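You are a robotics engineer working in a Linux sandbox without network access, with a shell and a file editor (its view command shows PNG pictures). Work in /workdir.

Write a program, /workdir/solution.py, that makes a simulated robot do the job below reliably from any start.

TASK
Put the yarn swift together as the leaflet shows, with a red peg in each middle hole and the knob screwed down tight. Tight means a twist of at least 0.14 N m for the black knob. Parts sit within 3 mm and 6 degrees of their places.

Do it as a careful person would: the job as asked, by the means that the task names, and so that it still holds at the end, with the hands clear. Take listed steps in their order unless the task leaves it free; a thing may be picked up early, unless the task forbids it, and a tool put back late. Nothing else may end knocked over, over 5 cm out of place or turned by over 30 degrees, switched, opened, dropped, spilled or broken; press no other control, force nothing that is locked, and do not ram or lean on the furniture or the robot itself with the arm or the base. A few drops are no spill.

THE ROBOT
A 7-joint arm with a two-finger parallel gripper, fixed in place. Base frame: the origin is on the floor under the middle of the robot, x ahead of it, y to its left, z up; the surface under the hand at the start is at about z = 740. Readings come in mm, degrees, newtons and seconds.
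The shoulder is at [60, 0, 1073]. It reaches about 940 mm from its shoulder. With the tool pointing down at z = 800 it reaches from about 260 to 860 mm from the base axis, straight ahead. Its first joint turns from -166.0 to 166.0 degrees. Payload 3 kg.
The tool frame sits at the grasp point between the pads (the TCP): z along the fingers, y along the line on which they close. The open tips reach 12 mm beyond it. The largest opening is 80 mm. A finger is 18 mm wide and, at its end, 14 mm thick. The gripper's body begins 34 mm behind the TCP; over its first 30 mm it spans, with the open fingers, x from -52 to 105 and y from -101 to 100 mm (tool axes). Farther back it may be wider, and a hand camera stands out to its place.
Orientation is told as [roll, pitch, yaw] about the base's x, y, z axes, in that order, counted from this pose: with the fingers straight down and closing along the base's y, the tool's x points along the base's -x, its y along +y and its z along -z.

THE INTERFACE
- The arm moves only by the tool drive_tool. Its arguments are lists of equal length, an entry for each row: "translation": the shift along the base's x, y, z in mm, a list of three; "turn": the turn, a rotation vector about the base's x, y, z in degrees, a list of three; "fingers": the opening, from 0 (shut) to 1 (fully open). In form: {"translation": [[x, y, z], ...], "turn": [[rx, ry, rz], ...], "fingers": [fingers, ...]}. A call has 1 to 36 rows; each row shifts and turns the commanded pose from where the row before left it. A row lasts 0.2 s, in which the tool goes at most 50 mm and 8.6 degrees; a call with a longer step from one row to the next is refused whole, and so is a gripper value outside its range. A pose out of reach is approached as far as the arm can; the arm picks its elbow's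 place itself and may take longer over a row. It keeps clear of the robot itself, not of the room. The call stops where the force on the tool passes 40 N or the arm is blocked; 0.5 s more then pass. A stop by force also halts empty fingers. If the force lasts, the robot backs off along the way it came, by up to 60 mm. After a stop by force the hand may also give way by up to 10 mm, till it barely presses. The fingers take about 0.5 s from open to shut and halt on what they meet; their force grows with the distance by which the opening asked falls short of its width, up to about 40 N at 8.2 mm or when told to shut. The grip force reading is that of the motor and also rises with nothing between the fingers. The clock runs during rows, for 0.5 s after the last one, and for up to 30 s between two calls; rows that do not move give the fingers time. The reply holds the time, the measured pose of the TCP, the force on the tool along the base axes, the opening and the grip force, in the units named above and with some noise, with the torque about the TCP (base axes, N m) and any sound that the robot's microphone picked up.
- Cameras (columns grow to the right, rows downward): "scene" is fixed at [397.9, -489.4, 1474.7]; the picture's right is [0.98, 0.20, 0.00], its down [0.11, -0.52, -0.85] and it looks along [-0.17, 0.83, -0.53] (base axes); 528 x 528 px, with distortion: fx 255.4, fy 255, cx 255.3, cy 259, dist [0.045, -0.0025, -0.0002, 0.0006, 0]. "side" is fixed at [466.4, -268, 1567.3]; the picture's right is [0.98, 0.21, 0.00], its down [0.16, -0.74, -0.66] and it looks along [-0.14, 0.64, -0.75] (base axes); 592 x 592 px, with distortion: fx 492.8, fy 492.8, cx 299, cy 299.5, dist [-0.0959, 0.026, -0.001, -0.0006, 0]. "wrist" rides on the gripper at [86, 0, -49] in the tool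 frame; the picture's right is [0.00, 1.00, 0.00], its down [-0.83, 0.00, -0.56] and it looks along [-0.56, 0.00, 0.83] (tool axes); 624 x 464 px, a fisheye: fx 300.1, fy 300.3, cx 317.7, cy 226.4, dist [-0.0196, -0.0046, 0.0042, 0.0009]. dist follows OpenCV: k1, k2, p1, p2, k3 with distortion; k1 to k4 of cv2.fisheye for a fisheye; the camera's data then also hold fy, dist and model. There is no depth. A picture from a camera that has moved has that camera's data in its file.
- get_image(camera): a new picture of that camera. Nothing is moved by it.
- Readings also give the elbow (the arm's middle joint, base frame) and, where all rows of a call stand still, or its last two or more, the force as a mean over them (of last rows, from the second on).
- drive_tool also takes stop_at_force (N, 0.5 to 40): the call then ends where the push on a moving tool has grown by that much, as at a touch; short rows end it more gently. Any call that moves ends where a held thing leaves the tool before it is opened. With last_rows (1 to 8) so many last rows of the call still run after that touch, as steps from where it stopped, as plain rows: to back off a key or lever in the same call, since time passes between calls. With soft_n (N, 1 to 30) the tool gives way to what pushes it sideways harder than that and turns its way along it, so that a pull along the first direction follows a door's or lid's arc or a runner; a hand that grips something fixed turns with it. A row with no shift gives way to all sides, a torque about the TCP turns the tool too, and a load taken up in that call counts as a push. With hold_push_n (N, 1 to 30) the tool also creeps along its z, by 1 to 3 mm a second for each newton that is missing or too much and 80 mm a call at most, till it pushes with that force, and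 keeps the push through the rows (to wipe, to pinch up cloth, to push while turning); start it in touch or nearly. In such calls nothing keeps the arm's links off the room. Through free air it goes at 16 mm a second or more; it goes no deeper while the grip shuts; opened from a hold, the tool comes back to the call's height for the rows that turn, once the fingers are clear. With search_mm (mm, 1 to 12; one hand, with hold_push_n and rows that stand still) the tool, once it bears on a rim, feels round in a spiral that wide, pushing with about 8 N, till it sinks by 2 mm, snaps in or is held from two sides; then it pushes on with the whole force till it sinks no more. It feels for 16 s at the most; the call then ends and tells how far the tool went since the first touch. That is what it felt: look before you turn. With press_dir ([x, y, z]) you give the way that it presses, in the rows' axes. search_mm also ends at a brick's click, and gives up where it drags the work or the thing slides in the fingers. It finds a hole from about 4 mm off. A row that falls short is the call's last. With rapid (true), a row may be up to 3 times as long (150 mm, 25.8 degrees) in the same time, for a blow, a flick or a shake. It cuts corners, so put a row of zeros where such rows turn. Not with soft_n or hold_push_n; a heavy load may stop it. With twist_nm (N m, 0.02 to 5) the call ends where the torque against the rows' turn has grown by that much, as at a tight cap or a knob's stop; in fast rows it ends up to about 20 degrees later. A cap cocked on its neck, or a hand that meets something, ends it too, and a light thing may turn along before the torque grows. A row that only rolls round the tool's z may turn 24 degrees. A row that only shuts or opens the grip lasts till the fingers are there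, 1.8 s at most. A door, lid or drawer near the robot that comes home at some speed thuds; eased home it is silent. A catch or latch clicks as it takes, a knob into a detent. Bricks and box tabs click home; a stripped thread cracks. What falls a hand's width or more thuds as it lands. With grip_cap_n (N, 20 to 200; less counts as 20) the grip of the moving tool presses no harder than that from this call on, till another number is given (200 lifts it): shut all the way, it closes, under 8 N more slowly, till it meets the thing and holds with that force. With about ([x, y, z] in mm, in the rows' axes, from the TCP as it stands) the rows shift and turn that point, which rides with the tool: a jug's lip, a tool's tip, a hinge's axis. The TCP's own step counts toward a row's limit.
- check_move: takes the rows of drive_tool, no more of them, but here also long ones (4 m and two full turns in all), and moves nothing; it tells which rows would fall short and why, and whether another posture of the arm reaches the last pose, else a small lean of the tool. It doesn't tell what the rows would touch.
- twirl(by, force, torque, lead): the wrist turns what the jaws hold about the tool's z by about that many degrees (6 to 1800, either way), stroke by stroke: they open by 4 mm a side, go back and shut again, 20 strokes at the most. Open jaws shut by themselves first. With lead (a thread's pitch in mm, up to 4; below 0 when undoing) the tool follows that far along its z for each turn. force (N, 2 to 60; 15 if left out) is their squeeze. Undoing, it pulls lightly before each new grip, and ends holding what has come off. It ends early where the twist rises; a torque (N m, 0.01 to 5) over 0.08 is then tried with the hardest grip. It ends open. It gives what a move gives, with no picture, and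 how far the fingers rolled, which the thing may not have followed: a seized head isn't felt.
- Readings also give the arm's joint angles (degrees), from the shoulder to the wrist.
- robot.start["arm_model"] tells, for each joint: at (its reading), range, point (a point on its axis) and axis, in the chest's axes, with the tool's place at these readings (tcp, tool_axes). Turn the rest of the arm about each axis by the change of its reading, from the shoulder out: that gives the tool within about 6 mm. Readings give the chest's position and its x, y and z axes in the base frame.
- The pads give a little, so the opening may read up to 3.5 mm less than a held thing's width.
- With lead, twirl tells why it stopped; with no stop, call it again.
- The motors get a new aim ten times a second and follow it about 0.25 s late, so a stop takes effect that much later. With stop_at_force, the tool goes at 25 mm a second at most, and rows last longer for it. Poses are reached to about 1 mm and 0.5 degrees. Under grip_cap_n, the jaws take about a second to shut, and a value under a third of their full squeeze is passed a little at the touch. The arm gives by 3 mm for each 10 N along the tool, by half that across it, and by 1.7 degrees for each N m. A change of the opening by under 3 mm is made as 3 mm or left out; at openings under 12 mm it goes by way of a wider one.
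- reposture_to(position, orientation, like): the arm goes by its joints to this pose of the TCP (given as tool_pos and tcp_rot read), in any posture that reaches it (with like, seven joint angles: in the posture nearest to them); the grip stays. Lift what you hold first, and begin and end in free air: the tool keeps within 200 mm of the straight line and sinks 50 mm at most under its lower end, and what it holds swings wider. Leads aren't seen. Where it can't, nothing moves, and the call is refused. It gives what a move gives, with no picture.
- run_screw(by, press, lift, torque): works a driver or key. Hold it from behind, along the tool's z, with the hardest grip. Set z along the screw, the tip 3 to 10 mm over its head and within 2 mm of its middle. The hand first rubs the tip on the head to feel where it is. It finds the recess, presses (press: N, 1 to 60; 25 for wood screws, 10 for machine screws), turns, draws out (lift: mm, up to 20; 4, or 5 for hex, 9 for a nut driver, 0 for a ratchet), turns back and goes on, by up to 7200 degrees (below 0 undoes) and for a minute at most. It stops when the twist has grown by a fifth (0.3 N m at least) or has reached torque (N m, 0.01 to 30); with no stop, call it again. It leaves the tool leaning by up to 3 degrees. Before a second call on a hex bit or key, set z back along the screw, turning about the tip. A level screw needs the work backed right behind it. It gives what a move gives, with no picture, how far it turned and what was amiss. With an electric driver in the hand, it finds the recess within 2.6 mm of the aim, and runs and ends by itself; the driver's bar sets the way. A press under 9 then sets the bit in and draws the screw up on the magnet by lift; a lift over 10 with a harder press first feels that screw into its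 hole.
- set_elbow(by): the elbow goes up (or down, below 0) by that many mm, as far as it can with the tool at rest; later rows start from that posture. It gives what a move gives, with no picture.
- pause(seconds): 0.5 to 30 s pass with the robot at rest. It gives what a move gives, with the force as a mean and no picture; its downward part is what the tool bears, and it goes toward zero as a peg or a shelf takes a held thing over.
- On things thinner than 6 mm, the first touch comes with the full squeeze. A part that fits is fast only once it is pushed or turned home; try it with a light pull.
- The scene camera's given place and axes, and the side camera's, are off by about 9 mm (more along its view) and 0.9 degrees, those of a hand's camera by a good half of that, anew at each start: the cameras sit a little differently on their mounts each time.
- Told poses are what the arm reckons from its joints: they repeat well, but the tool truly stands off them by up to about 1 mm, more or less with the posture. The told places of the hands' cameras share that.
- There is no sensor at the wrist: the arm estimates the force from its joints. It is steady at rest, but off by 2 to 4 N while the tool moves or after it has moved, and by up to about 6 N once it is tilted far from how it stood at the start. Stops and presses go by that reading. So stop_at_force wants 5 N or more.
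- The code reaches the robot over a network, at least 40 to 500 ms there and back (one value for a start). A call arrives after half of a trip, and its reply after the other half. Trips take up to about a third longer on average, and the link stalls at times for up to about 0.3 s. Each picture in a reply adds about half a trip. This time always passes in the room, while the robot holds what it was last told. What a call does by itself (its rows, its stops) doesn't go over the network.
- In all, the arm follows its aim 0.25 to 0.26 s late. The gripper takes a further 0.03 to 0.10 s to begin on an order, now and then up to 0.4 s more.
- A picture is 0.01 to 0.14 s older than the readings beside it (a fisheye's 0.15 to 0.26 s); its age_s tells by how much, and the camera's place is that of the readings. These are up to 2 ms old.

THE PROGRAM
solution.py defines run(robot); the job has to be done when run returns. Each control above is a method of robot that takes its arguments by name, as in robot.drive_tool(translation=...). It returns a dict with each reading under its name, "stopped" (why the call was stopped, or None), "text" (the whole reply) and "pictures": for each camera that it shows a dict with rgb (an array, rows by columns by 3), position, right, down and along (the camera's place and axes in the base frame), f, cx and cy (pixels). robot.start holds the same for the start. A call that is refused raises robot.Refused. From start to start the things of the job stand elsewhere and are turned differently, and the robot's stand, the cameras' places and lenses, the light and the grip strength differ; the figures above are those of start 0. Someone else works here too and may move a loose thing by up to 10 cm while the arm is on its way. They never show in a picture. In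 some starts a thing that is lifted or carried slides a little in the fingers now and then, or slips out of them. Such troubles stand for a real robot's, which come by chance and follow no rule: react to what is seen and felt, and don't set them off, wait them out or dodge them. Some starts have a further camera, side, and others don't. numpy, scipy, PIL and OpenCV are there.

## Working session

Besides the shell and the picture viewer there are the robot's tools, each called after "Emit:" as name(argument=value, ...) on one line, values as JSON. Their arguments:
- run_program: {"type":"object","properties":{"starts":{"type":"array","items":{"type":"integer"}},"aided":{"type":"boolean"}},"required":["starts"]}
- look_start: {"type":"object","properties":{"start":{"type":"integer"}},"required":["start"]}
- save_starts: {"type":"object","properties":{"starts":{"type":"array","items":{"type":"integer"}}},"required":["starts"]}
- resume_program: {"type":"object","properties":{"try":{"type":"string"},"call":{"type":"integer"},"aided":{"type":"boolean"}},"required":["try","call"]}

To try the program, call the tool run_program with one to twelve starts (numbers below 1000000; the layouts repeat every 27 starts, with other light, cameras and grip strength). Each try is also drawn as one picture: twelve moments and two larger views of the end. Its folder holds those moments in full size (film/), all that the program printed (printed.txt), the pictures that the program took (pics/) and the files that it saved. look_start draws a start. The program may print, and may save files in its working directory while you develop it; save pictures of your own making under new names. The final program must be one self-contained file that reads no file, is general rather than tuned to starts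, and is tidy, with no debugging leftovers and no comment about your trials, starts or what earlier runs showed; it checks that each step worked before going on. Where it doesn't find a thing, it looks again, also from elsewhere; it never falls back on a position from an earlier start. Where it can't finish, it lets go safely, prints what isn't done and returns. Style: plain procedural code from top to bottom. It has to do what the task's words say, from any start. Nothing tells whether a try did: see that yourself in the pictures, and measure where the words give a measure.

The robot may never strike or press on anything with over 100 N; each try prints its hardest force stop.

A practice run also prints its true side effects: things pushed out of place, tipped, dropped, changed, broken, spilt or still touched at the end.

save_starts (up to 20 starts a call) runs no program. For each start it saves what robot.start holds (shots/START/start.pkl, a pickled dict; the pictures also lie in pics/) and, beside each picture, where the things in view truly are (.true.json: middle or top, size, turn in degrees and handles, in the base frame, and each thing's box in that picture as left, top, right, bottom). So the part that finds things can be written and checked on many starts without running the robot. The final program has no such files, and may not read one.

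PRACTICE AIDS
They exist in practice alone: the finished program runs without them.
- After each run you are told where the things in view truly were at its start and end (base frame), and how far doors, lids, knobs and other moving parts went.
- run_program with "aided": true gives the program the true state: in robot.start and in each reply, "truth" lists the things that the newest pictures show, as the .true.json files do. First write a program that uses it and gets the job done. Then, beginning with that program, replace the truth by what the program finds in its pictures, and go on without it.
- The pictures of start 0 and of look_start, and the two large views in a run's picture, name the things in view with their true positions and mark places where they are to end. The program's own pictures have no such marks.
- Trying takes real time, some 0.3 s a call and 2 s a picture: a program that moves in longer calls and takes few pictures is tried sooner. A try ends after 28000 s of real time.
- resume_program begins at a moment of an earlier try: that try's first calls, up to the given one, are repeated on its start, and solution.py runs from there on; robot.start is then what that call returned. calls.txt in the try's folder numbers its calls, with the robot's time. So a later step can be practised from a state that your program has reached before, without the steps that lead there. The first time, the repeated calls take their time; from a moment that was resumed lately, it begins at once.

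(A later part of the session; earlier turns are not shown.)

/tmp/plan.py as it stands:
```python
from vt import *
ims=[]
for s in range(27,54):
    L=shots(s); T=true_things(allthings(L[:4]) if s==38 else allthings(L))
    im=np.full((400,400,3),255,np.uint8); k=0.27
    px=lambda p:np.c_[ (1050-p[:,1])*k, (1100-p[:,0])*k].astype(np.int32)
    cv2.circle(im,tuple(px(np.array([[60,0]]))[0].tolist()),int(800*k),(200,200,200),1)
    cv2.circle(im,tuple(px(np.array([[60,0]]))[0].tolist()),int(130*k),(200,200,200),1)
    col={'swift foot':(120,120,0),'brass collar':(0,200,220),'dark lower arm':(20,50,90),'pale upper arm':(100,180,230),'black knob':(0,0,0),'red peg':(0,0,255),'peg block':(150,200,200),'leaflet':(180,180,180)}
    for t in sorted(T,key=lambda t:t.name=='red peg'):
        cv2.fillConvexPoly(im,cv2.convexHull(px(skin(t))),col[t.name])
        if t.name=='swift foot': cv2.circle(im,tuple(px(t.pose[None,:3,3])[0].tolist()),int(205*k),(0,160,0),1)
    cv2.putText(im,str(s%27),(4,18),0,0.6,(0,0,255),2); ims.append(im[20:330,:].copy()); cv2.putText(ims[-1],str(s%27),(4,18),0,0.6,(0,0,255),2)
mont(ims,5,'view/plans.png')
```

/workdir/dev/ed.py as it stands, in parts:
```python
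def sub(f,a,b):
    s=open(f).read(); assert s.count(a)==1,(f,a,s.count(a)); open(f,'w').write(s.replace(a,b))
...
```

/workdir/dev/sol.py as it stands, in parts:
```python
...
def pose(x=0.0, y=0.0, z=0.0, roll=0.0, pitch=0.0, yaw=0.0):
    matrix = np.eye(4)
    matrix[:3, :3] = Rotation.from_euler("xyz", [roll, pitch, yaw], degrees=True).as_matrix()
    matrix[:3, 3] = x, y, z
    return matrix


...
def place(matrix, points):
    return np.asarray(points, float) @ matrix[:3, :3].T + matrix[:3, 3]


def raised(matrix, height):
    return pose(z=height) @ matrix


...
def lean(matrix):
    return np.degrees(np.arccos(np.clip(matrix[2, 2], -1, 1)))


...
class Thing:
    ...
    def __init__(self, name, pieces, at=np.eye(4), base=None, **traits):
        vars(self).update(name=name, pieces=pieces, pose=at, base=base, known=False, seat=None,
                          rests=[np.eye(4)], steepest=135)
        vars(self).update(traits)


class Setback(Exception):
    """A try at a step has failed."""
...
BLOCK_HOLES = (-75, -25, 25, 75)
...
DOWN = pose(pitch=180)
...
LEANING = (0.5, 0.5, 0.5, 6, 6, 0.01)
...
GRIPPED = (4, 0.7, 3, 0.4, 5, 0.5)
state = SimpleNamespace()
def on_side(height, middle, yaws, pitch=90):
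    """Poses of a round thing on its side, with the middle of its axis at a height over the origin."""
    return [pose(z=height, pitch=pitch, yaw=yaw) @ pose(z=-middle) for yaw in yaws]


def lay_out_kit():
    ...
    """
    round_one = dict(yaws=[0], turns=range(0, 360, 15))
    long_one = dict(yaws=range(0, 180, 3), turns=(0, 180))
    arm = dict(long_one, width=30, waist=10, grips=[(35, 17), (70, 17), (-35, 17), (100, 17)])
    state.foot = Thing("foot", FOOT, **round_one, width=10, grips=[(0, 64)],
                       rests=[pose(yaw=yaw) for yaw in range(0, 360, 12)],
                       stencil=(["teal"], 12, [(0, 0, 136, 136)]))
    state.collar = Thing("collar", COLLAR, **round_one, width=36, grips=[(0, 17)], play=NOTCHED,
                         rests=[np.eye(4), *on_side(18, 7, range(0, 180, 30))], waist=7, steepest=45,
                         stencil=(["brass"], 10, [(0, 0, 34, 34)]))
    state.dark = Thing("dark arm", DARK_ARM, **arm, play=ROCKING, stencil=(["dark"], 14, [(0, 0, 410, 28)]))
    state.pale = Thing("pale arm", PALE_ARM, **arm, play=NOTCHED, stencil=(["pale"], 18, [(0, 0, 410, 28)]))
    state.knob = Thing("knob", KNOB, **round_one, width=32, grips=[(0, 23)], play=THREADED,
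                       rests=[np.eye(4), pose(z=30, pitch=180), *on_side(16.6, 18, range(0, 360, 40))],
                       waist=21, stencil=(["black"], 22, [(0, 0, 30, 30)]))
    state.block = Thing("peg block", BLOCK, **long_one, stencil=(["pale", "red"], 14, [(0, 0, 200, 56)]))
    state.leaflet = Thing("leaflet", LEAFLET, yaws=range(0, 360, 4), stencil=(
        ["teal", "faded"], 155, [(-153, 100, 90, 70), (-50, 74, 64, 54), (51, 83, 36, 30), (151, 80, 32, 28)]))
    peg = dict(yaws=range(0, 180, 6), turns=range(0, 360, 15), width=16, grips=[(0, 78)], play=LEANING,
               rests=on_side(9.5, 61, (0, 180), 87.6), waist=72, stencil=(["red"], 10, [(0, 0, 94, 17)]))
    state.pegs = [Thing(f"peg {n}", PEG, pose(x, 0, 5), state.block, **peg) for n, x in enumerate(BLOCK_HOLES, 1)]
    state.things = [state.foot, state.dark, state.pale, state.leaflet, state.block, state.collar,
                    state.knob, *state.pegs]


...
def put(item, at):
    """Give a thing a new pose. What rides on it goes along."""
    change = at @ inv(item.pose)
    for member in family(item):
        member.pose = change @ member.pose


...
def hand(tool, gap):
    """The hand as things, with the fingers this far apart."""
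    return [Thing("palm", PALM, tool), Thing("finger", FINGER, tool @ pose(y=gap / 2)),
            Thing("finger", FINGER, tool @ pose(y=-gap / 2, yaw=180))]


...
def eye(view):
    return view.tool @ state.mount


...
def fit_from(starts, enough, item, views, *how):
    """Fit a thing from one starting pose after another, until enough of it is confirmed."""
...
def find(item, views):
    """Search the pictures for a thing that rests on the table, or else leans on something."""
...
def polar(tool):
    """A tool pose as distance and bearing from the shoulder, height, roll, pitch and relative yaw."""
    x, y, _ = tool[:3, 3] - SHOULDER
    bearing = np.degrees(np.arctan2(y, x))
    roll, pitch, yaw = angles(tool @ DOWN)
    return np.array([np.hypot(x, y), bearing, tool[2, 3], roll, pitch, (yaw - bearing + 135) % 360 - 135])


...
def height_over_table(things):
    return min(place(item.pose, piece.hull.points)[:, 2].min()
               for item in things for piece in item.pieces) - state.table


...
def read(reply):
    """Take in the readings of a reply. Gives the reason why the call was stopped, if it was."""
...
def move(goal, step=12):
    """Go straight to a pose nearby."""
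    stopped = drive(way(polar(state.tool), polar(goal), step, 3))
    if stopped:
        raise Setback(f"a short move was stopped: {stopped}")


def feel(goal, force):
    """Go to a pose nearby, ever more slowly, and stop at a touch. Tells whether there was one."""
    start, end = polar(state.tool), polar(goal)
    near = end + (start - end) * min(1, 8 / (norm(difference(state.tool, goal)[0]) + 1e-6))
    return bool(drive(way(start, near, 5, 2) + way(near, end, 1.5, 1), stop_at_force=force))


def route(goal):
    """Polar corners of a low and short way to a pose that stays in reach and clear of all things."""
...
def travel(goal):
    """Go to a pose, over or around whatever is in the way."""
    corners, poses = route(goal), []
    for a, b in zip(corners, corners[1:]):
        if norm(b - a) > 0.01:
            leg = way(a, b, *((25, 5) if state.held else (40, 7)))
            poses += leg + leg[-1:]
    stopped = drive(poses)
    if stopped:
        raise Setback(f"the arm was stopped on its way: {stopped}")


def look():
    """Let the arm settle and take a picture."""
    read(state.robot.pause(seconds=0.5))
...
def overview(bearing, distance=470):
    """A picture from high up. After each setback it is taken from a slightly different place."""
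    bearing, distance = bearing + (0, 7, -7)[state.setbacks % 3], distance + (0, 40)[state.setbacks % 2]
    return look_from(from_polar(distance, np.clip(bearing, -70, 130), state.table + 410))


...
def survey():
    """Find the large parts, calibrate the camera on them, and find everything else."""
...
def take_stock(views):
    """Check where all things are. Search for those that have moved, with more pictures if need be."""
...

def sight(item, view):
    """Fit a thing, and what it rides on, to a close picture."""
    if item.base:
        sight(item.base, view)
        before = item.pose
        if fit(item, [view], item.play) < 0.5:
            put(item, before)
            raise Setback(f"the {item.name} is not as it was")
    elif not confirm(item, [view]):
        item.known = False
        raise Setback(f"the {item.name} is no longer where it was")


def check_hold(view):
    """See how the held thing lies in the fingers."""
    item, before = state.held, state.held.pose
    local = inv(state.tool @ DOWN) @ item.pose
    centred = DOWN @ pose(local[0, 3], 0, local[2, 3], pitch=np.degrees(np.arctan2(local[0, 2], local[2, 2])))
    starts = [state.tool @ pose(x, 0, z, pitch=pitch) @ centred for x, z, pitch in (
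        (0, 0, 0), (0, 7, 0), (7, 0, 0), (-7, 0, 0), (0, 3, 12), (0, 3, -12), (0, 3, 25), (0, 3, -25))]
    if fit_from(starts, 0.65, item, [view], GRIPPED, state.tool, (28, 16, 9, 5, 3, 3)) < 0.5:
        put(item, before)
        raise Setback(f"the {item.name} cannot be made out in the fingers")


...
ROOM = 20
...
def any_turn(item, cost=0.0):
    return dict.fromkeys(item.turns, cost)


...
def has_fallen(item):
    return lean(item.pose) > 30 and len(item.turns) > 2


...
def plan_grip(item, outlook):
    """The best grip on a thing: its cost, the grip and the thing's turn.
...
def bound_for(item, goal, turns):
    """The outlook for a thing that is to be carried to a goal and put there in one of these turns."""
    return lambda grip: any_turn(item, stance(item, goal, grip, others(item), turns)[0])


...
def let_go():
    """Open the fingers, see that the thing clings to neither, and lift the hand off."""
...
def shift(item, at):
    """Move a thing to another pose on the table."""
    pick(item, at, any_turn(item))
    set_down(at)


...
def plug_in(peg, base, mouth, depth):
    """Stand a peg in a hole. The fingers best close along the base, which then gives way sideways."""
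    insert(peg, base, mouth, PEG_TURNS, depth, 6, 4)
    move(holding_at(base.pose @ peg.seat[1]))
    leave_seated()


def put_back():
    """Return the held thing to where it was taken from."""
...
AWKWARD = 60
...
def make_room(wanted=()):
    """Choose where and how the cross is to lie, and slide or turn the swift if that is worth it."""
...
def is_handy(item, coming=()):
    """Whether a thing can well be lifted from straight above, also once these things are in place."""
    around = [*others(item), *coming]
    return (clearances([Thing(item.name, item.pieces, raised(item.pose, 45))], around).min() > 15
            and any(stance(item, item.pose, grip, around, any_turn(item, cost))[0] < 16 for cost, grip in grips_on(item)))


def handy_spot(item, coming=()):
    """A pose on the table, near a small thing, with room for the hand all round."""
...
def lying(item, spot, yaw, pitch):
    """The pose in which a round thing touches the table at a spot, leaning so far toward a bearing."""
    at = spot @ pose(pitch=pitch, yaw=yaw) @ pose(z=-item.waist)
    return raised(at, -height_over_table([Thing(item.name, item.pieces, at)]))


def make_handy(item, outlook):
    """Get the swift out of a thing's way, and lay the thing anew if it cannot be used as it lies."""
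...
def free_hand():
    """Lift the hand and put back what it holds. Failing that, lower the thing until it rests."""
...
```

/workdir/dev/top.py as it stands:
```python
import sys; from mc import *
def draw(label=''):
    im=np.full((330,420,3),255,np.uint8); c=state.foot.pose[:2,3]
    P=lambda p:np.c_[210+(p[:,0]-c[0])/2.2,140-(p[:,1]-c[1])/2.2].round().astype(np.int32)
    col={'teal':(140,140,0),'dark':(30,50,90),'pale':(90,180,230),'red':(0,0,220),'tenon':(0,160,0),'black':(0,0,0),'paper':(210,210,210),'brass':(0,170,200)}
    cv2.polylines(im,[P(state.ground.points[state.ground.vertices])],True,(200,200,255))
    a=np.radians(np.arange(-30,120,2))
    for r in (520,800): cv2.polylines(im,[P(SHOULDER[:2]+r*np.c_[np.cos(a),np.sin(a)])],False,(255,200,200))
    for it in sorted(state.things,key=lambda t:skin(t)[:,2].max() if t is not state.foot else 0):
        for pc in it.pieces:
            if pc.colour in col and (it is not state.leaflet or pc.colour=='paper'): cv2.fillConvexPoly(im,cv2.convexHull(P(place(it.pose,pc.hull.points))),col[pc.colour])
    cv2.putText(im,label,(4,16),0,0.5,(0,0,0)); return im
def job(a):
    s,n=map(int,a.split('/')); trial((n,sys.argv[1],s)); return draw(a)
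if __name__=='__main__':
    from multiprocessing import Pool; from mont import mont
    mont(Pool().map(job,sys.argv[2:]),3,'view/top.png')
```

```bash
cd /workdir; cat src/5_*.py src/6_*.py
```

```text
# ---------------------------------------------------------------- taking and placing

PITCHES = (0, 10, -10, 20, -20, 30, -30, 42)
ROOM = 20
PEG_TURNS = {turn: 4 * abs(np.cos(np.radians(turn))) for turn in range(0, 360, 15)}

# Where to aim, try after try: toward the camera and across, from where the pictures put the mouth.
AIMS = ((0, 0), (1, 0), (-1, 0), (0, 0.9), (0, -0.9), (2, 0), (-2, 0), (0, 0))


def any_turn(item, cost=0.0):
    return dict.fromkeys(item.turns, cost)


def grip_pose(item, grip):
    """The tool pose for a grip. A thing that leans in its seat is taken as if it stood straight."""
    return (levelled(item.pose, grip[2, 3]) if item.base else item.pose) @ grip


def stance(item, at, grip, around, turns):
    """The best way to hold a thing at a pose with a grip: its cost and the thing's turn.

    turns gives the turns that are allowed, each with a cost of its own.
    """
    best = (np.inf, None)
    for turn, cost in turns.items():
        tool = at @ pose(yaw=turn) @ grip
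        if cost >= best[0] or lean(tool @ DOWN) > 55:
            continue
        spare, (distance, *_, yaw) = min(spare_reach(tool), spare_reach(raised(tool, HOVER))), polar(tool)
        low, high = (60, 150) if lean(tool @ DOWN) > 35 and distance < 520 else (-105, 195)
        if spare > 8 and low < yaw < high:
            movers = hand(tool, item.width + ROOM)
            gaps = np.r_[clearances(movers, around), 2 * height_over_table(movers)]
            cost += 80 / spare + abs(yaw - 30) / 150 + np.sum(30 / np.maximum(gaps, 1) - 30 / FAR)
            if gaps.min() > 1.5 and cost < best[0]:
                best = cost, turn
    return best


def has_fallen(item):
    return lean(item.pose) > 30 and len(item.turns) > 2


def grips_on(item):
    """The tool poses, in a thing's own frame, in which it can be taken, each with a cost."""
    if not has_fallen(item):
        return [(3 * rank + (8 + abs(pitch) / 2 if pitch else 0), pose(x, 0, z, pitch=pitch) @ DOWN)
                for pitch in PITCHES for rank, (x, z) in enumerate(item.grips)]
    x, y, z = place(item.pose, (0, 0, item.waist))
    waist = inv(item.pose) @ pose(x, y, max(z, state.table + 17.5), yaw=heading(item.pose))
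    return [(pitch / 5, waist @ pose(pitch=pitch, yaw=yaw) @ DOWN) for pitch in (0, 20, 40, 50) for yaw in (0, 180)]


def plan_grip(item, outlook):
    """The best grip on a thing: its cost, the grip and the thing's turn.

    outlook gives, for a grip, the cost of what is to follow for each turn.
    """
    around, best = family(item) + others(item), (np.inf, None, None)
    for cost, grip in grips_on(item):
        if cost < best[0]:
            more, turn = stance(item, grip_pose(item, grip) @ inv(grip), grip, around, outlook(grip))
            if cost + more < best[0]:
                best = cost + more, grip, turn
    return best


def bound_for(item, goal, turns):
    """The outlook for a thing that is to be carried to a goal and put there in one of these turns."""
    return lambda grip: any_turn(item, stance(item, goal, grip, others(item), turns)[0])


def reach_for(item, outlook):
    """Bring the open fingers around a thing."""
    _, grip, turn = plan_grip(item, outlook)
    if grip is None:
        raise Setback(f"there is no way to take the {item.name}")
    grip = pose(yaw=turn) @ grip
    state.opening = item.width + ROOM
    travel(raised(grip_pose(item, grip), HOVER))
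    sight(item, look())
    move(raised(grip_pose(item, grip), 40))
    if feel(grip_pose(item, grip), 9):
        raise Setback(f"the hand met something over the {item.name}")
    sight(item, look())
    if norm(difference(state.tool, grip_pose(item, grip))[0]) > 6:
        raise Setback(f"the {item.name} is not between the fingers")
    move(grip_pose(item, grip))
    return turn


def close_on(item):
    open_to(0)
    if abs(state.gap - item.width) > 4:
        open_to(item.width + ROOM)
        raise Setback(f"the fingers did not close on the {item.name}")


def pick(item, goal, turns):
    """Take a thing up, with a grip that suits its goal."""
    if state.held is item:
        return
    turn = reach_for(item, bound_for(item, goal, turns))
    close_on(item)
    item.origin, item.pose = item.pose, item.pose @ pose(yaw=turn)
    state.held, item.source, item.base, item.known = item, item.base, None, True
    move(raised(state.tool, 30), 6)
    check_hold(look())


def holding_at(at):
    """The tool pose that brings the held thing to this pose."""
    return at @ inv(state.held.pose) @ state.tool


def best_turn(at, turns):
    """The turn in which the held thing is best put at a pose."""
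    turn = stance(state.held, at, inv(state.held.pose) @ state.tool, others(), turns)[1]
    if turn is None:
        raise Setback(f"there is no room to place the {state.held.name}")
    return turn


def let_go():
    """Open the fingers, see that the thing clings to neither, and lift the hand off."""
    item, state.held = state.held, None
    at, tool = item.pose, state.tool
    for nudge in (0, 2, -2):
        open_to(item.width + 5)
        feel(raised(tool @ pose(x=nudge), -2.5), 7)
        open_to(item.width + ROOM)
        put(item, at)
        confirmed = fit(item, [look()], RELEASED, None, (28, 16, 9, 5, 3))
        aside = place(inv(state.tool) @ item.pose, place(inv(at), tool[:3, 3]))[1]
        if confirmed > 0.5 and abs(aside) < 5:
            break
    move(raised(state.tool, HOVER))


def set_down(at):
    """Put the held thing on the table."""
    item = state.held
    at = at @ pose(yaw=best_turn(at, any_turn(item)))
    travel(holding_at(raised(at, 25)))
    check_hold(look())
    move(holding_at(raised(at, 12)))
    feel(holding_at(raised(at, -3)), 7)
    let_go()
    put(item, pose(*item.pose[:2, 3] - at[:2, 3]) @ at)
    sight(item, look())


def shift(item, at):
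    """Move a thing to another pose on the table."""
    pick(item, at, any_turn(item))
    set_down(at)


def insert(item, base, mouth, turns, depth, force, slack):
    """Take a thing and lower it into its seat, which lies depth under a mouth on the base.

    It goes down until it meets this force, or to slack under its seat.
    """
    def over_mouth(height, aim=(0, 0)):
        aside = place(pose(yaw=angles(state.tool)[2]), (*aim, height))
        return pose(*place(base.pose, mouth) + aside, yaw=angles(base.pose)[2] + turn)

    def sunk():
        return place(base.pose, mouth)[2] - item.pose[2, 3]

    turn, height = 0, 4
    if not (state.held or item.base):
        make_handy(item, lambda grip: bound_for(item, over_mouth(-depth), turns)(grip))
    pick(item, over_mouth(-depth), turns)
    turn = best_turn(over_mouth(-depth), turns)
    item.seat = base, pose(*mouth) @ pose(z=-depth, yaw=turn)
    travel(holding_at(over_mouth(25)))
    for aim in AIMS:
        for _ in range(6):
            view = look()
            check_hold(view)
            sight(base, view)
            off, askew = difference(item.pose, over_mouth(height, aim))
            if norm(off[:2]) < 0.45 and abs(off[2]) < 2 and norm(askew) < 0.8:
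                break
            move(holding_at(over_mouth(height, aim)))
        if sunk() < 1.5:
            feel(holding_at(over_mouth(-3.5, aim)), 6)
        if sunk() > 1.5:
            feel(holding_at(over_mouth(-depth - slack, aim)), force)
            if sunk() > depth - 2.5:
                return
        # The cross tips away under a push, so a peg has to go all the way back.
        height = 4 - (sunk() if base is state.foot else 0)
        move(holding_at(over_mouth(height, aim)))
    raise Setback(f"the {item.name} does not go into its seat")


def leave_seated():
    """Let go of the held thing and see that it sits in its seat."""
    item = state.held
    let_go()
    view = look()
    sight(item.seat[0], view)
    check_seat(item, [view])
    if not item.base:
        raise Setback(f"the {item.name} does not sit right")


def plug_in(peg, base, mouth, depth):
    """Stand a peg in a hole. The fingers best close along the base, which then gives way sideways."""
    insert(peg, base, mouth, PEG_TURNS, depth, 6, 4)
    move(holding_at(base.pose @ peg.seat[1]))
    leave_seated()


def put_back():
    """Return the held thing to where it was taken from."""
    item = state.held
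    if item.source is state.block:
        along = place(inv(state.block.pose), item.origin[:3, 3])[0]
        plug_in(item, state.block, (min(BLOCK_HOLES, key=lambda x: abs(x - along)), 0, 18), 13)
    else:
        set_down(item.origin)


def carry_back():
    """Hold the thing over the place that it was taken from, however it hangs in the fingers."""
    item = state.held
    travel(raised(pose(*item.origin[:3, 3] - item.pose[:3, 3]) @ state.tool, 50))


def lower_and_release():
    """Lower the held thing until it rests on something, and leave it there."""
    feel(raised(state.tool, -height_over_table([state.held]) - 5), 7)
    state.held.known = False
    let_go()


# ---------------------------------------------------------------- making room

CROSS_YAWS = np.arange(0, 180, 5)
AWKWARD = 60


def want(gap, ample, scant):
    """A cost that is nothing where a gap is ample, and 10 where it is scant."""
    return 10 * (np.maximum(ample - gap, 0) / (ample - scant)) ** 2


def gaps_to(things, spots, above=-5):
    """How far spots on the table are from the parts of things that stand higher than this."""
    points = np.concatenate([skin(item) for item in things])
    return cKDTree(points[points[:, 2] > state.table + above, :2]).query(spots)[0]


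def spots_around(item, margin):
    """Spots near a thing that lie by a margin inside the area known to be table."""
    spots = item.pose[:2, 3] + np.mgrid[-360:361:15, -360:361:15].reshape(2, -1).T
    return spots[(spots @ state.ground.equations[:, :2].T + state.ground.equations[:, 2]).max(1) < -margin]


def bar_gaps(points, site):
    """For each yaw of an arm on a spindle at this site: how near it comes to these points."""
    x, y = (np.reshape(points, (-1, 3))[:, :2] - site).T
    cos, sin = np.cos(np.radians(CROSS_YAWS))[:, None], np.sin(np.radians(CROSS_YAWS))[:, None]
    return np.maximum(abs(x * cos + y * sin) - 205, abs(y * cos - x * sin) - 15).min(1, initial=500)


def cross_costs(site, wanted):
    """For each yaw of the dark arm: how awkward the cross would stand at this site.

    The wanted things have to be taken from the table beside it.
    """
    paper = skin(state.leaflet)
    paper = paper[abs(paper[:, 2] - state.table - 55) < 12]
    pegs = [peg.pose[:3, 3] for peg in state.pegs if peg.base is state.block]
    ways = np.c_[np.cos(np.radians(CROSS_YAWS)), np.sin(np.radians(CROSS_YAWS))]
    farthest_hole = norm(site - SHOULDER[:2] + np.multiply.outer(MIDDLE_HOLES, ways), axis=2).max(0)
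    either = (want(bar_gaps(paper, site), 30, 12) + want(bar_gaps(pegs, site), 75, 40)
              + want(807 - farthest_hole, 45, 22)
              + want(bar_gaps([place(item.pose, (0, 0, item.waist)) for item in wanted], site), 150, 120))
    if not state.knob.base:
        either += np.minimum(want(bar_gaps(state.knob.pose[:3, 3], site), 115, 20), 3)
    costs = either + np.roll(either, len(either) // 2)
    if not state.dark.base or state.pale in wanted:
        costs += want(bar_gaps(skin(state.pale)[::7], site), 35, 15)
        costs += want(bar_gaps(state.pale.pose[:3, 3], site), 130, 112)
    return costs


def shoves(way_to_go, turn, step):
    """The changes of pose that take the foot along the table or turn the cross, step by step."""
    centre = pose(*state.foot.pose[:3, 3])
    count = int(max(norm(way_to_go), 2 * abs(turn)) / step) + 2
    return [pose(*share * way_to_go) @ centre @ pose(yaw=share * turn) @ inv(centre)
            for share in np.linspace(0, 1, count + 1)[1:]]


def can_shove(way_to_go, turn):
    """Whether the swift would keep clear of all things, or at least get no nearer to those it touches."""
    swift, around = family(state.foot), others(state.foot)
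    least = np.minimum(clearances(swift, around) - 2, 5)
    return all((clearances([Thing(item.name, item.pieces, change @ item.pose) for item in swift], around)
                > least).all() for change in shoves(way_to_go, turn, 12))


def handle_for(way_to_go, turn):
    """What best to take hold of for a shove, and the outlook for that. None if nothing will do."""
    def outlook(item):
        stages = [change @ item.pose for change in shoves(way_to_go, turn, 40)]
        # The fingers should close along the way, so that one of them pushes.
        return lambda grip: {spin: max(stance(item, at, grip, around, {spin: 0})[0] for at in stages)
                             + 40 * abs((item.pose @ pose(yaw=spin))[:2, 0] @ unit(way_to_go))
                             for spin in item.turns}

    around, arms = others(state.foot), [arm for arm in (state.dark, state.pale) if arm.base]
    handles = arms if turn else [state.knob] if state.tight else arms or [state.foot]
    cost, item = min(((plan_grip(item, outlook(item))[0], item) for item in handles), key=lambda option: option[0])
    return (item, outlook(item)) if cost < np.inf else None


def shove(way_to_go, turn, handle, outlook):
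    """Slide the foot over the table, as it is too heavy to be lifted safely, or turn the cross."""
    foot = state.foot
    reach_for(handle, outlook)
    close_on(handle)
    start = state.tool
    stopped = drive([change @ start for change in shoves(way_to_go, turn, 6)])
    at = state.tool @ inv(start) @ foot.pose
    put(foot, pose(*at[:2, 3], foot.pose[2, 3], yaw=angles(at)[2]))
    open_to(handle.width + ROOM)
    move(raised(state.tool, HOVER))
    sight(foot, look())
    if stopped:
        raise Setback(f"the swift could not be moved: {stopped}")


def make_room(wanted=()):
    """Choose where and how the cross is to lie, and slide or turn the swift if that is worth it."""
    foot, here = state.foot, state.foot.pose[:2, 3]
    turns = ((CROSS_YAWS - angles(state.dark.pose)[2] + 90) % 180 - 90) * bool(state.dark.base)
    turns[abs(turns) <= 2.5] = 0
    costs = cross_costs(here, wanted) + np.where(turns, 6 + abs(turns) / 15, 0)
    options = [(cost, 0 * here, index) for index, cost in enumerate(costs)]
    staying = costs[turns == 0].min()

    spots, around = spots_around(foot, 45), others(foot)
    small = [item for item in (state.collar, state.knob) if not item.base]
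    costs = (10 + norm(spots - here, axis=1) / 25 + want(gaps_to(around, spots) - 70, 28, 16)
             + sum(want(gaps_to([item], spots) - 70, 40, 20) for item in small))
    gaps = gaps_to(around, np.linspace(here + 0 * spots, spots, 12))
    passable = gaps[1:].min(0) > np.minimum(76, gaps[0] - 2)
    for cost, site in zip(costs[passable], spots[passable]):
        if cost < staying:
            by_yaw = cost + cross_costs(site, wanted) + np.where(turns, np.inf, 0)
            options.append((by_yaw.min(), site - here, by_yaw.argmin()))

    for _, way_to_go, index in sorted(options, key=lambda option: option[0]):
        state.cross_yaw = CROSS_YAWS[index]
        if not (way_to_go.any() or turns[index]):
            return
        handle = can_shove(way_to_go, turns[index]) and handle_for(way_to_go, turns[index])
        if handle:
            shove(way_to_go, turns[index], *handle)
            return


def is_handy(item, coming=()):
    """Whether a thing can well be lifted from straight above, also once these things are in place."""
    around = [*others(item), *coming]
    return (clearances([Thing(item.name, item.pieces, raised(item.pose, 45))], around).min() > 15
            and any(stance(item, item.pose, grip, around, any_turn(item, cost))[0] < 16 for cost, grip in grips_on(item)))


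def handy_spot(item, coming=()):
    """A pose on the table, near a small thing, with room for the hand all round."""
    around, spots, more = [*others(item), *coming], spots_around(item, 5), 50 * has_fallen(item)
    distance = norm(spots - SHOULDER[:2], axis=1)
    costs = (norm(spots - item.pose[:2, 3], axis=1) / 60 + want(800 - distance, 90 + more, 30)
             + want(gaps_to(around, spots), 60 + more, 40) + want(gaps_to(around, spots, 40), 135 + more, 80))
    return pose(*spots[costs.argmin()], state.table)


def lying(item, spot, yaw, pitch):
    """The pose in which a round thing touches the table at a spot, leaning so far toward a bearing."""
    at = spot @ pose(pitch=pitch, yaw=yaw) @ pose(z=-item.waist)
    return raised(at, -height_over_table([Thing(item.name, item.pieces, at)]))


def make_handy(item, outlook):
    """Get the swift out of a thing's way, and lay the thing anew if it cannot be used as it lies."""
    def cost_from(at):
        before, item.pose = item.pose, at
        cost = plan_grip(item, outlook)[0]
        item.pose = before
        return cost

    if state.dark.base and not is_handy(item):
        make_room([item])
    direct = cost_from(item.pose)
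    if direct < AWKWARD or len(item.turns) == 2:
        return
    spot, pitch = handy_spot(item), lean(item.pose) * has_fallen(item)
    # A thing that has turned over too far is set down past its tipping point and drops to its next side.
    set_at, ends_at = (pitch - 60, pitch - 90) if pitch > item.steepest else (pitch, pitch)
    yaws = range(0, 360, 30) if pitch else [0]
    cost, yaw = min((plan_grip(item, bound_for(item, lying(item, spot, yaw, set_at), any_turn(item)))[0] / 2
                     + min(cost_from(lying(item, spot, yaw, ends_at)), 200), yaw) for yaw in yaws)
    if cost < direct:
        shift(item, lying(item, spot, yaw, set_at))
```

```bash
cd /workdir; cat src/7_*.py src/debug.py
```

```text
# ---------------------------------------------------------------- the job

SPINDLE_TIP = (0, 0, 81)
COLLAR_SEAT, ARM_SEAT, KNOB_SEAT = 34, 48, 70
THREAD_PITCH = 1.25
TIGHT = 0.25


def slide_on(item, height, turns):
    """Put a part over the spindle and down to this height on the foot."""
    insert(item, state.foot, SPINDLE_TIP, dict.fromkeys(turns, 0), SPINDLE_TIP[2] - height, 12, 1.5)
    leave_seated()


def mount_dark_arm():
    """Put the dark arm on, after moving the knob if the cross would come to be in its way."""
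    foot, knob = state.foot, state.knob
    make_room()
    cross = [Thing("arm", PALE_ARM, pose(*foot.pose[:2, 3], state.table + ARM_SEAT, yaw=state.cross_yaw + yaw))
             for yaw in (0, 90)]
    if not (has_fallen(knob) or is_handy(knob, cross)):
        shift(knob, handy_spot(knob, cross))
    slide_on(state.dark, ARM_SEAT, state.cross_yaw - angles(foot.pose)[2] + np.array([0, 180]))


def mount_pale_arm():
    make_room()
    slide_on(state.pale, ARM_SEAT, angles(inv(state.foot.pose) @ state.dark.pose)[2] + np.array([90, 270]))


def start_knob():
    """Set the knob on the end of the thread."""
    insert(state.knob, state.foot, SPINDLE_TIP, any_turn(state.knob), 3.5, 6, 2)
    leave_seated()


def tighten_knob():
    """Screw the knob down until it takes the twist and stands on the spindle's shoulder."""
    knob, foot = state.knob, state.foot
    reach_for(knob, lambda grip: any_turn(knob, 0 if lean(grip @ DOWN) < 1 else np.inf))
    for _ in range(7):
        state.opening = knob.width + 10
        stopped = read(state.robot.twirl(by=720, force=20, torque=TIGHT, lead=THREAD_PITCH))
        open_to(knob.width + ROOM)
        height = state.tool[2, 3] - foot.pose[2, 3] - knob.grips[0][1]
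        put(knob, foot.pose @ pose(z=np.clip(height, KNOB_SEAT, 78)))
        view = look()
        sight(foot, view)
        if fit(knob, [view], THREADED) < 0.5:
            knob.base, knob.known = None, False
            raise Setback("the knob has come off the spindle")
        height = knob.pose[2, 3] - foot.pose[2, 3]
        if stopped and "twist" in stopped and height < KNOB_SEAT + 1.5:
            state.tight = True
            move(raised(state.tool, HOVER))
            return
        move(pose(*place(foot.pose, (0, 0, height + knob.grips[0][1])), yaw=angles(state.tool @ DOWN)[2]) @ DOWN)
    raise Setback("the knob does not get tight")


def empty_holes():
    """The middle holes without a peg, as arm and place along it."""
    return [(arm, x) for arm in (state.dark, state.pale) for x in MIDDLE_HOLES
            if not any(peg.base is arm and x * place(inv(arm.pose), peg.pose[:3, 3])[0] > 0 for peg in state.pegs)]


def set_peg():
    """Put one more peg in: fallen and near pegs first, and into holes far from the block first."""
    def feasible(peg, arm, x):
        return plan_grip(peg, bound_for(peg, levelled(arm.pose @ pose(x, 0, 5)), PEG_TURNS))[0] < np.inf

    holes = sorted(empty_holes(), key=lambda spot: -norm(place(spot[0].pose, (spot[1], 0, 0)) - state.block.pose[:3, 3]))
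    pegs = sorted((peg for peg in state.pegs if peg.base in (None, state.block)),
                  key=lambda peg: (bool(peg.base), norm(peg.pose[:3, 3] - state.foot.pose[:3, 3])))
    choices = [(peg, arm, x) for peg in pegs for arm, x in holes]
    choice = next((choice for choice in choices if feasible(*choice)), None)
    if not choice:
        make_room([peg for peg in pegs if not peg.base])
    peg, arm, x = choice or choices[0]
    plug_in(peg, arm, (x, 0, 20), 15)


def inspect():
    """Look at the finished swift from above."""
    distance, bearing = polar(state.foot.pose)[:2]
    views = [overview(bearing + offset, distance - 120) for offset in (-8, 8)]
    if not confirm(state.foot, views):
        raise Setback("the swift is not as it was left")
    for peg in state.pegs:
        if fit(peg, views, LEANING) < 0.4:
            peg.base, peg.known = None, False
            raise Setback(f"the {peg.name} has left its hole")


def assemble():
    """Do the steps of the leaflet that are still to be done."""
    if not state.collar.base:
        make_room()
        slide_on(state.collar, COLLAR_SEAT, state.collar.turns)
    if not state.dark.base:
        mount_dark_arm()
    if not state.pale.base:
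        mount_pale_arm()
    # Notched together, the two arms move as one.
    state.pale.base = state.dark
    if not state.knob.base:
        start_knob()
    if not state.tight:
        tighten_knob()
    while empty_holes():
        set_peg()
    inspect()


def free_hand():
    """Lift the hand and put back what it holds. Failing that, lower the thing until it rests."""
    move(raised(state.tool, HOVER * (state.tool[2, 3] < state.table + 200)))
    for remedy in (put_back, carry_back, lower_and_release):
        try:
            if state.held:
                remedy()
        except Setback as trouble:
            print(f"Setback: {trouble}")


def regroup():
    """Free the hand and see how things stand now."""
    if state.ground is None:
        survey()
        return
    free_hand()
    state.opening, middle = 80, polar(state.foot.pose)[1]
    take_stock([look()] + [overview(middle + offset) for offset in (-30, 0, 30)])


def give_up():
    """Free the hand and tell what is not done."""
    try:
        free_hand()
    except (Setback, state.robot.Refused) as trouble:
        print(f"Setback: {trouble}")
    left = [f"the {item.name} is not on" for item in (state.collar, state.dark, state.pale, state.knob)
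            if not item.base]
    left += ["the knob is not tight"] * (not state.tight)
    left += [f"{len(empty_holes())} middle holes have no peg"] * bool(empty_holes())
    print("Not done: " + ("; ".join(left) or "the last check failed"))


def run(robot):
    vars(state).update(robot=robot, held=None, opening=80, mount=None, told_mount=None, table=NOMINAL_TABLE,
                       ground=None, tight=False, setbacks=0)
    lay_out_kit()
    read(robot.pause(seconds=0.5))
    while state.setbacks < 15:
        try:
            regroup()
            assemble()
            print("The yarn swift is put together.")
            return
        except (Setback, robot.Refused) as trouble:
            print(f"Setback: {trouble}")
            state.setbacks += 1
    give_up()


# ================================================================ DEBUG (not part of the final program)
import time as _time, traceback as _tb, pickle as _pk
np.set_printoptions(precision=2, suppress=True, linewidth=200)
_D = SimpleNamespace(log=None, n=0, pic=0, truth={}, clock=0, said=0, snaps=[])
_NM = {'foot': 'swift foot', 'dark arm': 'dark lower arm', 'pale arm': 'pale upper arm', 'collar': 'brass collar', 'knob': 'black knob', 'peg block': 'peg block'}
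_MID = {'foot': 41, 'dark arm': 10, 'pale arm': 10, 'collar': 7, 'knob': 15, 'peg block': 9}
def _log(*a):
    _D.log.write(f"[{_D.n} p{_D.pic} {_D.clock:.0f}s] " + " ".join(str(x) for x in a) + "\n"); _D.log.flush()
def _six(m): return np.r_[m[:3, 3], angles(m)].round(2)
def _err(item):
    name = 'red peg' if item.name.startswith('peg ') and item.name != 'peg block' else _NM.get(item.name)
    mid = place(item.pose, (0, 0, _MID.get(item.name, 54)))
    ts = [t for t in _D.truth or [] if t['name'] == name]
    if not ts: return ''
    t = min(ts, key=lambda t: norm(mid - t['centre']))
    return f"err {(mid - t['centre']).round(1)} tilt {t['tilt']}"
class _Robot:
    def __init__(s, r): s.r = r; s.Refused = r.Refused; s.start = r.start
    def __getattr__(s, k):
        def call(**kw):
            rep = getattr(s.r, k)(**kw); _D.n += 1
            if 'clock' in rep: _D.clock = rep['clock']
            if k == 'get_image':
                _D.pic += 1; _D.truth = rep.get('truth')
                _D.snaps.append((_D.n, _D.pic, _snap()))
            elif k != 'pause':
                odd = {a: b for a, b in rep.items() if a not in ('clock', 'tool_pos', 'tcp_rot', 'wrist_force', 'wrist_torque', 'finger_gap', 'finger_force', 'joint angles', 'elbow', "joints allow a turn about the tool's z of", 'mean force', 'text', 'pictures', 'truth', 'chest position', 'chest axes') and b is not None}
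                _log('  >', k[:5], len(kw.get('fingers', [])), kw.get('stop_at_force', ''), rep['tool_pos'], rep['tcp_rot'], 'F', rep['wrist_force'], 'gap', rep['finger_gap'], str(odd or '').replace('the force on the tool changed by as much as was asked', 'TOUCH')[:160 if 'asked;' not in str(odd) else 40])
            return rep
        return call
def _snap():
    d = {k: v for k, v in vars(state).items() if k in ('opening', 'mount', 'told_mount', 'table', 'tight', 'tool', 'gap', 'cross_yaw', 'setbacks')}
    d['ground'] = None if state.ground is None else state.ground.points[state.ground.vertices]
    d['held'] = state.held and state.held.name
    d['things'] = [(t.name, t.pose, t.base and t.base.name, t.known, getattr(t, 'origin', None), t.seat and (t.seat[0].name, t.seat[1]), getattr(t, 'source', None) and t.source.name) for t in state.things]
    return d
def _restore(d):
    by = {t.name: t for t in state.things}
    for name, at, base, known, origin, seat, source in d['things']:
        vars(by[name]).update(pose=at, base=by.get(base), known=known, origin=origin, seat=seat and (by[seat[0]], seat[1]), source=by.get(source))
    vars(state).update({k: v for k, v in d.items() if k not in ('things', 'held', 'ground')})
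    state.held = by.get(d['held']); state.ground = None if d['ground'] is None else ConvexHull(d['ground'])
def _wrap(name, after=None, before=None):
    f = globals()[name]
    def g(*a, **k):
        if before: before(*a, **k)
        t = _time.process_time(); r = f(*a, **k)
        if after: after(r, _time.process_time() - t, *a, **k)
        return r
    globals()[name] = g
_wrap('fit', lambda r, t, item, views, play, *a, **k: (r < 0.5 and len(views) > 1) or _log('   fit', item.name, len(views), 'held' if item is state.held else '', f"q {r:.2f}", _six(inv(state.tool @ DOWN) @ item.pose) if item is state.held else _six(item.pose), _err(item) if len(views) == 1 else ''))
_wrap('calibrate', lambda r, t, *a: _log('calibrate', f"{r:.2f} table {state.table:.2f}", np.r_[difference(state.told_mount, state.mount)].round(2)))
_wrap('stencil_matches', lambda r, t, views, item, level, *a: _log('   stencil', item.name, level, [(round(float(s), 2), _six(p)[[0, 1, 5]].tolist()) for s, p in r]))
_wrap('plan_grip', lambda r, t, item, *a, **k: r[1] is None or _log('plan_grip', item.name, round(r[0], 1), None if r[1] is None else _six(r[1] @ DOWN)[[0, 2, 4]], r[2], f"{t:.1f}s"))
_wrap('route', lambda r, t, goal: _log('  route', [c[[0, 1, 2, 4, 5]].round().astype(int).tolist() for c in r], f"{t:.1f}s"))
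_wrap('best_turn', lambda r, t, *a: _log('best_turn', r))
_wrap('feel', lambda r, t, goal, force: _log('feel', r, difference(state.tool, goal)[0].round(1)))
_wrap('make_room', lambda r, t, *a: _log('cross yaw', state.cross_yaw, cross_costs(state.foot.pose[:2, 3], *(a or [()])).min().round(1), f"{t:.1f}s"))
for _n in ('pick', 'insert', 'shift', 'find', 'check_seat'):
    _wrap(_n, before=lambda item, *a, _n=_n, **k: _log('==', _n, item.name, _six(a[0]) if _n == 'shift' else ''))
_wrap('shove', before=lambda *a: _log('== shove', *a[:2], a[2].name))
for _n in ('regroup', 'tighten_knob', 'inspect', 'set_down', 'leave_seated', 'put_back', 'carry_back', 'lower_and_release'):
    _wrap(_n, before=lambda *a, _n=_n, **k: _log('==', _n))
_DROPS = []
_drive = drive
def drive(poses, **options):
    it = state.held
    name = it and (it.name if not it.name.startswith('peg') else 'peg')
    if it and name in _D.drops and 8 < len(poses) < 37 and not options and it.seat:
        if name == 'peg' and _D.rng.random() < 0.4 and len(empty_holes()) > 1: return _drive(poses, **options)
        _D.drops.remove(name)
        k = int(len(poses) * _D.rng.uniform(0.2, 0.9)); poses = poses[:k + 4]
        steps = [difference(a, b) for a, b in zip([state.tool, *poses], poses)]
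        _log('== DROP', it.name, k, len(poses))
        state.robot.drive_tool(translation=[s.tolist() for s, _ in steps], turn=[t.tolist() for _, t in steps], fingers=[0 if i < k else (it.width + 14) / 80 for i in range(len(steps))])
        state.robot.pause(seconds=1); rep = state.robot.pause(seconds=0.5); rep['finger_gap'] = 0
        read(rep)
    return _drive(poses, **options)
_print = print
def print(*a):
    _log('!!', *a); _D.said += 1
    if _D.said < 9 or not a[0].startswith('Setback'): _print(f"[{_D.n} p{_D.pic}]", a[0][:110] if a[0].startswith('Setback') else a[0])
_run = run
def run(robot):
    _D.log = open('log.txt', 'w'); _D.drops = list(_DROPS); _D.rng = np.random.default_rng(int(np.sum(robot.start['pictures']['wrist']['rgb'][::7, ::7])) if 'wrist' in robot.start.get('pictures', {}) else 0)
    try:
        _run(_Robot(robot))
    except Exception:
        print(_tb.format_exc()[-1500:])
    finally:
        _pk.dump(_D.snaps, open('snaps.pkl', 'wb'))
        _print(f"calls {_D.n} pics {_D.pic} clock {_D.clock:.0f} cpu {_time.process_time():.0f}")
```

```bash
cd /workdir; cp -r src src_v3; cat dev/ed.py; dev/py - <<'E'
from ed import *
# traits
sub(M, """rests=[np.eye(4)], steepest=135)""", """rests=[np.eye(4)], stands=True)""")
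sub(M, """waist=7, steepest=45,
""", """waist=7,
""")
sub(M, """rests=on_side(9.5, 61, (0, 180), 87.6), waist=72, stencil""", """stands=False,
               rests=on_side(9.5, 61, (0, 180), 87.6), waist=72, stencil""")
sub(M, "play=LEANING,\n               stands=False,", "play=LEANING, stands=False,")
# elbow
sub(O, """    corners, poses = route(goal), []
""", """    corners, poses = route(goal), []
    tilted = max(lean(tool @ DOWN) for tool in (state.tool, goal)) > 15
""")
sub(O, """        raise Setback(f"the arm was stopped on its way: {stopped}")
""", """        raise Setback(f"the arm was stopped on its way: {stopped}")
    if tilted:
        # Tilting the hand lets the elbow sink toward the table.
        read(state.robot.set_elbow(by=300))
""")
# seats
sub(F, """            if not item.base:
                find(item, views)
""", """            if not item.base:
                find(item, views)
                item.seat = None if item.known else item.seat
""")
sub(F, """def sight(item, view):""", '''def look_around():
    state.opening, middle = 80, polar(state.foot.pose)[1]
    take_stock([look()] + [overview(middle + offset) for offset in (-30, 0, 30)])


def sight(item, view):''')
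s = open(F).read()
s = s[:s.index("def check_hold(view):")] + '''def centred_in_fingers(at):
    """A pose as the closing fingers leave it: midway between them and square to them."""
    local = inv(state.tool @ DOWN) @ at
    pitch = np.degrees(np.arctan2(local[0, 2], local[2, 2]))
    return state.tool @ DOWN @ pose(local[0, 3], 0, local[2, 3], pitch=pitch)


def check_hold(view):
    """See how the held thing lies in the fingers."""
    item, before = state.held, state.held.pose
    grip = inv(state.tool) @ centred_in_fingers(before @ inv(state.bias))
    starts = [state.tool @ pose(x, 0, z, pitch=pitch) @ grip for x, z, pitch in (
        (0, 0, 0), (0, 7, 0), (7, 0, 0), (-7, 0, 0), (0, 3, 12), (0, 3, -12), (0, 3, 25), (0, 3, -25))]
    if fit_from(starts, 0.65, item, [view], GRIPPED, state.tool, (28, 16, 9, 5, 3, 3)) < 0.5:
        put(item, before)
        raise Setback(f"the {item.name} cannot be made out in the fingers")
    put(item, item.pose @ state.bias)
'''
open(F, 'w').write(s)
sub(H, """pose(x, y, max(z, state.table + 17.5), yaw""", """pose(x, y, max(z + 4.5, state.table + 17.5), yaw""")
sub(H, "(0, 20, 40, 50)", "(0, 20, 40, 47)")
sub(H, """    item.origin, item.pose = item.pose, item.pose @ pose(yaw=turn)
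    state.held, item.source, item.base, item.known = item, item.base, None, True
    move(raised(state.tool, 30), 6)
    check_hold(look())
""", """    state.source = SimpleNamespace(base=item.base, tool=state.tool)
    state.held, state.bias = item, np.eye(4)
    item.pose, item.base, item.seat = centred_in_fingers(item.pose @ pose(yaw=turn)), None, None
    lay_flat = has_fallen(item) and height_over_table([item]) < 2 and 86 < lean(item.pose) < 91
    move(raised(state.tool, 30), 6)
    view, expected = look(), item.pose
    check_hold(view)
    if lay_flat:
        # Its slant in the fingers is known better from the table than the camera can tell it.
        state.bias, item.pose = inv(item.pose) @ expected, expected
""")
sub(H, """    let_go()
    put(item, pose(*item.pose[:2, 3] - at[:2, 3]) @ at)
    sight(item, look())
""", """    let_go()
    if lean(at) > 1:
        item.known = False
        look_around()
    else:
        put(item, pose(*item.pose[:2, 3] - at[:2, 3]) @ at)
        sight(item, look())
""")
s = open(H).read()
s = s[:s.index("def put_back():")] + '''def return_to_block():
    """Stand a peg in the hole of the block that it came from."""
    if state.source.base is state.block:
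        along = place(inv(state.block.pose), state.source.tool[:3, 3])[0]
        plug_in(state.held, state.block, (min(BLOCK_HOLES, key=lambda x: abs(x - along)), 0, 18), 13)


def carry_back():
    """Bring the hand back over the place where it took the held thing, turned as it was then."""
    travel(raised(state.source.tool, 40))


def lower_and_release():
    """Lower the held thing until it rests on something, and leave it there."""
    room = height_over_table(hand(state.tool, state.held.width + ROOM)) - 2
    feel(raised(state.tool, -min(height_over_table([state.held]) + 3, room)), 7)
    state.held.known = False
    let_go()
'''
open(H, 'w').write(s)
s = open(R).read()
s = s[:s.index("def make_handy(item, outlook):")] + '''def make_handy(item, outlook):
    """Get the swift out of a thing's way, and lay the thing anew until it can be used as it lies."""
    def cost_from(at):
        before, item.pose = item.pose, at
        cost = plan_grip(item, outlook)[0] + AWKWARD * (item.stands and has_fallen(item))
        item.pose = before
        return cost

    for _ in range(3):
        if state.dark.base and not is_handy(item):
            make_room([item])
        direct = cost_from(item.pose)
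        if direct < AWKWARD or len(item.turns) == 2:
            return
        spot, pitch = handy_spot(item), lean(item.pose) * has_fallen(item)
        # A thing that has turned over is set down past its tipping point and drops onto its next side.
        set_at, ends_at = (pitch, pitch) if not (pitch and item.stands) else (120, 90) if pitch > 135 else (16, 0)
        cost, yaw = min((plan_grip(item, bound_for(item, lying(item, spot, yaw, set_at), any_turn(item)))[0] / 2
                         + min(cost_from(lying(item, spot, yaw, ends_at)), 200), yaw)
                        for yaw in (range(0, 360, 30) if pitch else [0]))
        if not cost < direct:
            return
        shift(item, lying(item, spot, yaw, set_at))
'''
open(R, 'w').write(s)
sub(J, "(put_back, carry_back, lower_and_release)", "(return_to_block, carry_back, lower_and_release)")
sub(J, """        survey()
        return
    free_hand()
    state.opening, middle = 80, polar(state.foot.pose)[1]
    take_stock([look()] + [overview(middle + offset) for offset in (-30, 0, 30)])
""", """        survey()
    else:
        free_hand()
        look_around()
""")
sub(D, "'put_back'", "'return_to_block'")
sub(D, "'cross_yaw', 'setbacks')", "'cross_yaw', 'setbacks', 'bias')")
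E
grep -n "origin\b" src/*.py | grep -v "2_vision"; grep -n "source\|steepest" src/*.py; grep -n "origin\|source\|steepest\|make_handy" dev/mc.py dev/plan.py dev/rp.py dev/top.py; cat dev/mc.py
```

```text
def sub(f,a,b):
    s=open(f).read(); assert s.count(a)==1,(f,a,s.count(a)); open(f,'w').write(s.replace(a,b))
def between(f,a,b,new):
    s=open(f).read(); i=s.index(a); j=s.index(b,i) if b else len(s); open(f,'w').write(s[:i]+new+s[j:])
M,V,O,F,H,R,J,D=['/workdir/src/'+n+'.py' for n in '1_model 2_vision 3_motion 4_finding 5_handling 6_room 7_job debug'.split()]
src/1_model.py:193:    """Poses of a round thing on its side, with the middle of its axis at a height over the origin."""
src/debug.py:37:    d['things'] = [(t.name, t.pose, t.base and t.base.name, t.known, getattr(t, 'origin', None), t.seat and (t.seat[0].name, t.seat[1]), getattr(t, 'source', None) and t.source.name) for t in state.things]
src/debug.py:41:    for name, at, base, known, origin, seat, source in d['things']:
src/debug.py:42:        vars(by[name]).update(pose=at, base=by.get(base), known=known, origin=origin, seat=seat and (by[seat[0]], seat[1]), source=by.get(source))
src/5_handling.py:108:    state.source = SimpleNamespace(base=item.base, tool=state.tool)
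src/5_handling.py:232:    if state.source.base is state.block:
src/5_handling.py:233:        along = place(inv(state.block.pose), state.source.tool[:3, 3])[0]
src/5_handling.py:239:    travel(raised(state.source.tool, 40))
src/debug.py:37:    d['things'] = [(t.name, t.pose, t.base and t.base.name, t.known, getattr(t, 'origin', None), t.seat and (t.seat[0].name, t.seat[1]), getattr(t, 'source', None) and t.source.name) for t in state.things]
src/debug.py:41:    for name, at, base, known, origin, seat, source in d['things']:
src/debug.py:42:        vars(by[name]).update(pose=at, base=by.get(base), known=known, origin=origin, seat=seat and (by[seat[0]], seat[1]), source=by.get(source))
dev/plan.py:35:    if not item.base: make_handy(item,lambda grip: bound_for(item,G(),turns)(grip))
dev/rp.py:12:    for name,at,base,known,origin,*more in d['things']:
dev/rp.py:13:        vars(by[name]).update(pose=at,base=by.get(base),known=known,origin=origin)
dev/rp.py:14:        if more: vars(by[name]).update(seat=more[0] and (by[more[0][0]],more[0][1]),source=by.get(more[1]))
"""Monte Carlo: drop one thing on its way, and plan the recovery"""
import sys; from plan import *; import plan
def trial(a):
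    n,kind,seed=a; rng=np.random.default_rng(seed*1000+n); nth=[rng.integers(4) if kind=='peg' else 0]
    def hook(item,start,end):
        if not item.name.startswith(kind): return False
        if nth[0]: nth[0]-=1; return False
        HOOK.clear(); state.held=None
        for _ in range(100):
            s=rng.uniform(0.1,1); xy=start[:2,3]*(1-s)+end[:2,3]*s+rng.normal(0,45,2)
            pitch={'peg':87.6,'knob':rng.choice([0,90,90,180]),'collar':rng.choice([0,90])}[kind]
            item.pose=lying(item,pose(*xy,740),rng.uniform(0,360),pitch)
            if clearances([item],others(item)).min()>0.5 and clearances(others(item),[item]).min()>0.5: break
        LOG.clear(); LOG.append(f'{item.name} L{pitch:.0f} at{inv(levelled(state.foot.pose))[:2,:2]@(xy-state.foot.pose[:2,3])} r{polar(item.pose)[0]:.0f} |'); raise Setback('again')
    HOOK[:]=[hook]
    return f'{seed}/'+one(n)
if __name__=='__main__':
    from multiprocessing import Pool
    jobs=[(n,sys.argv[1],s) for s in range(int(sys.argv[2]),int(sys.argv[3])) for n in ([int(x) for x in sys.argv[4:]] or range(27))]
    for l in Pool().imap(trial,jobs): print(l.replace('peg ','p'),flush=True)
```

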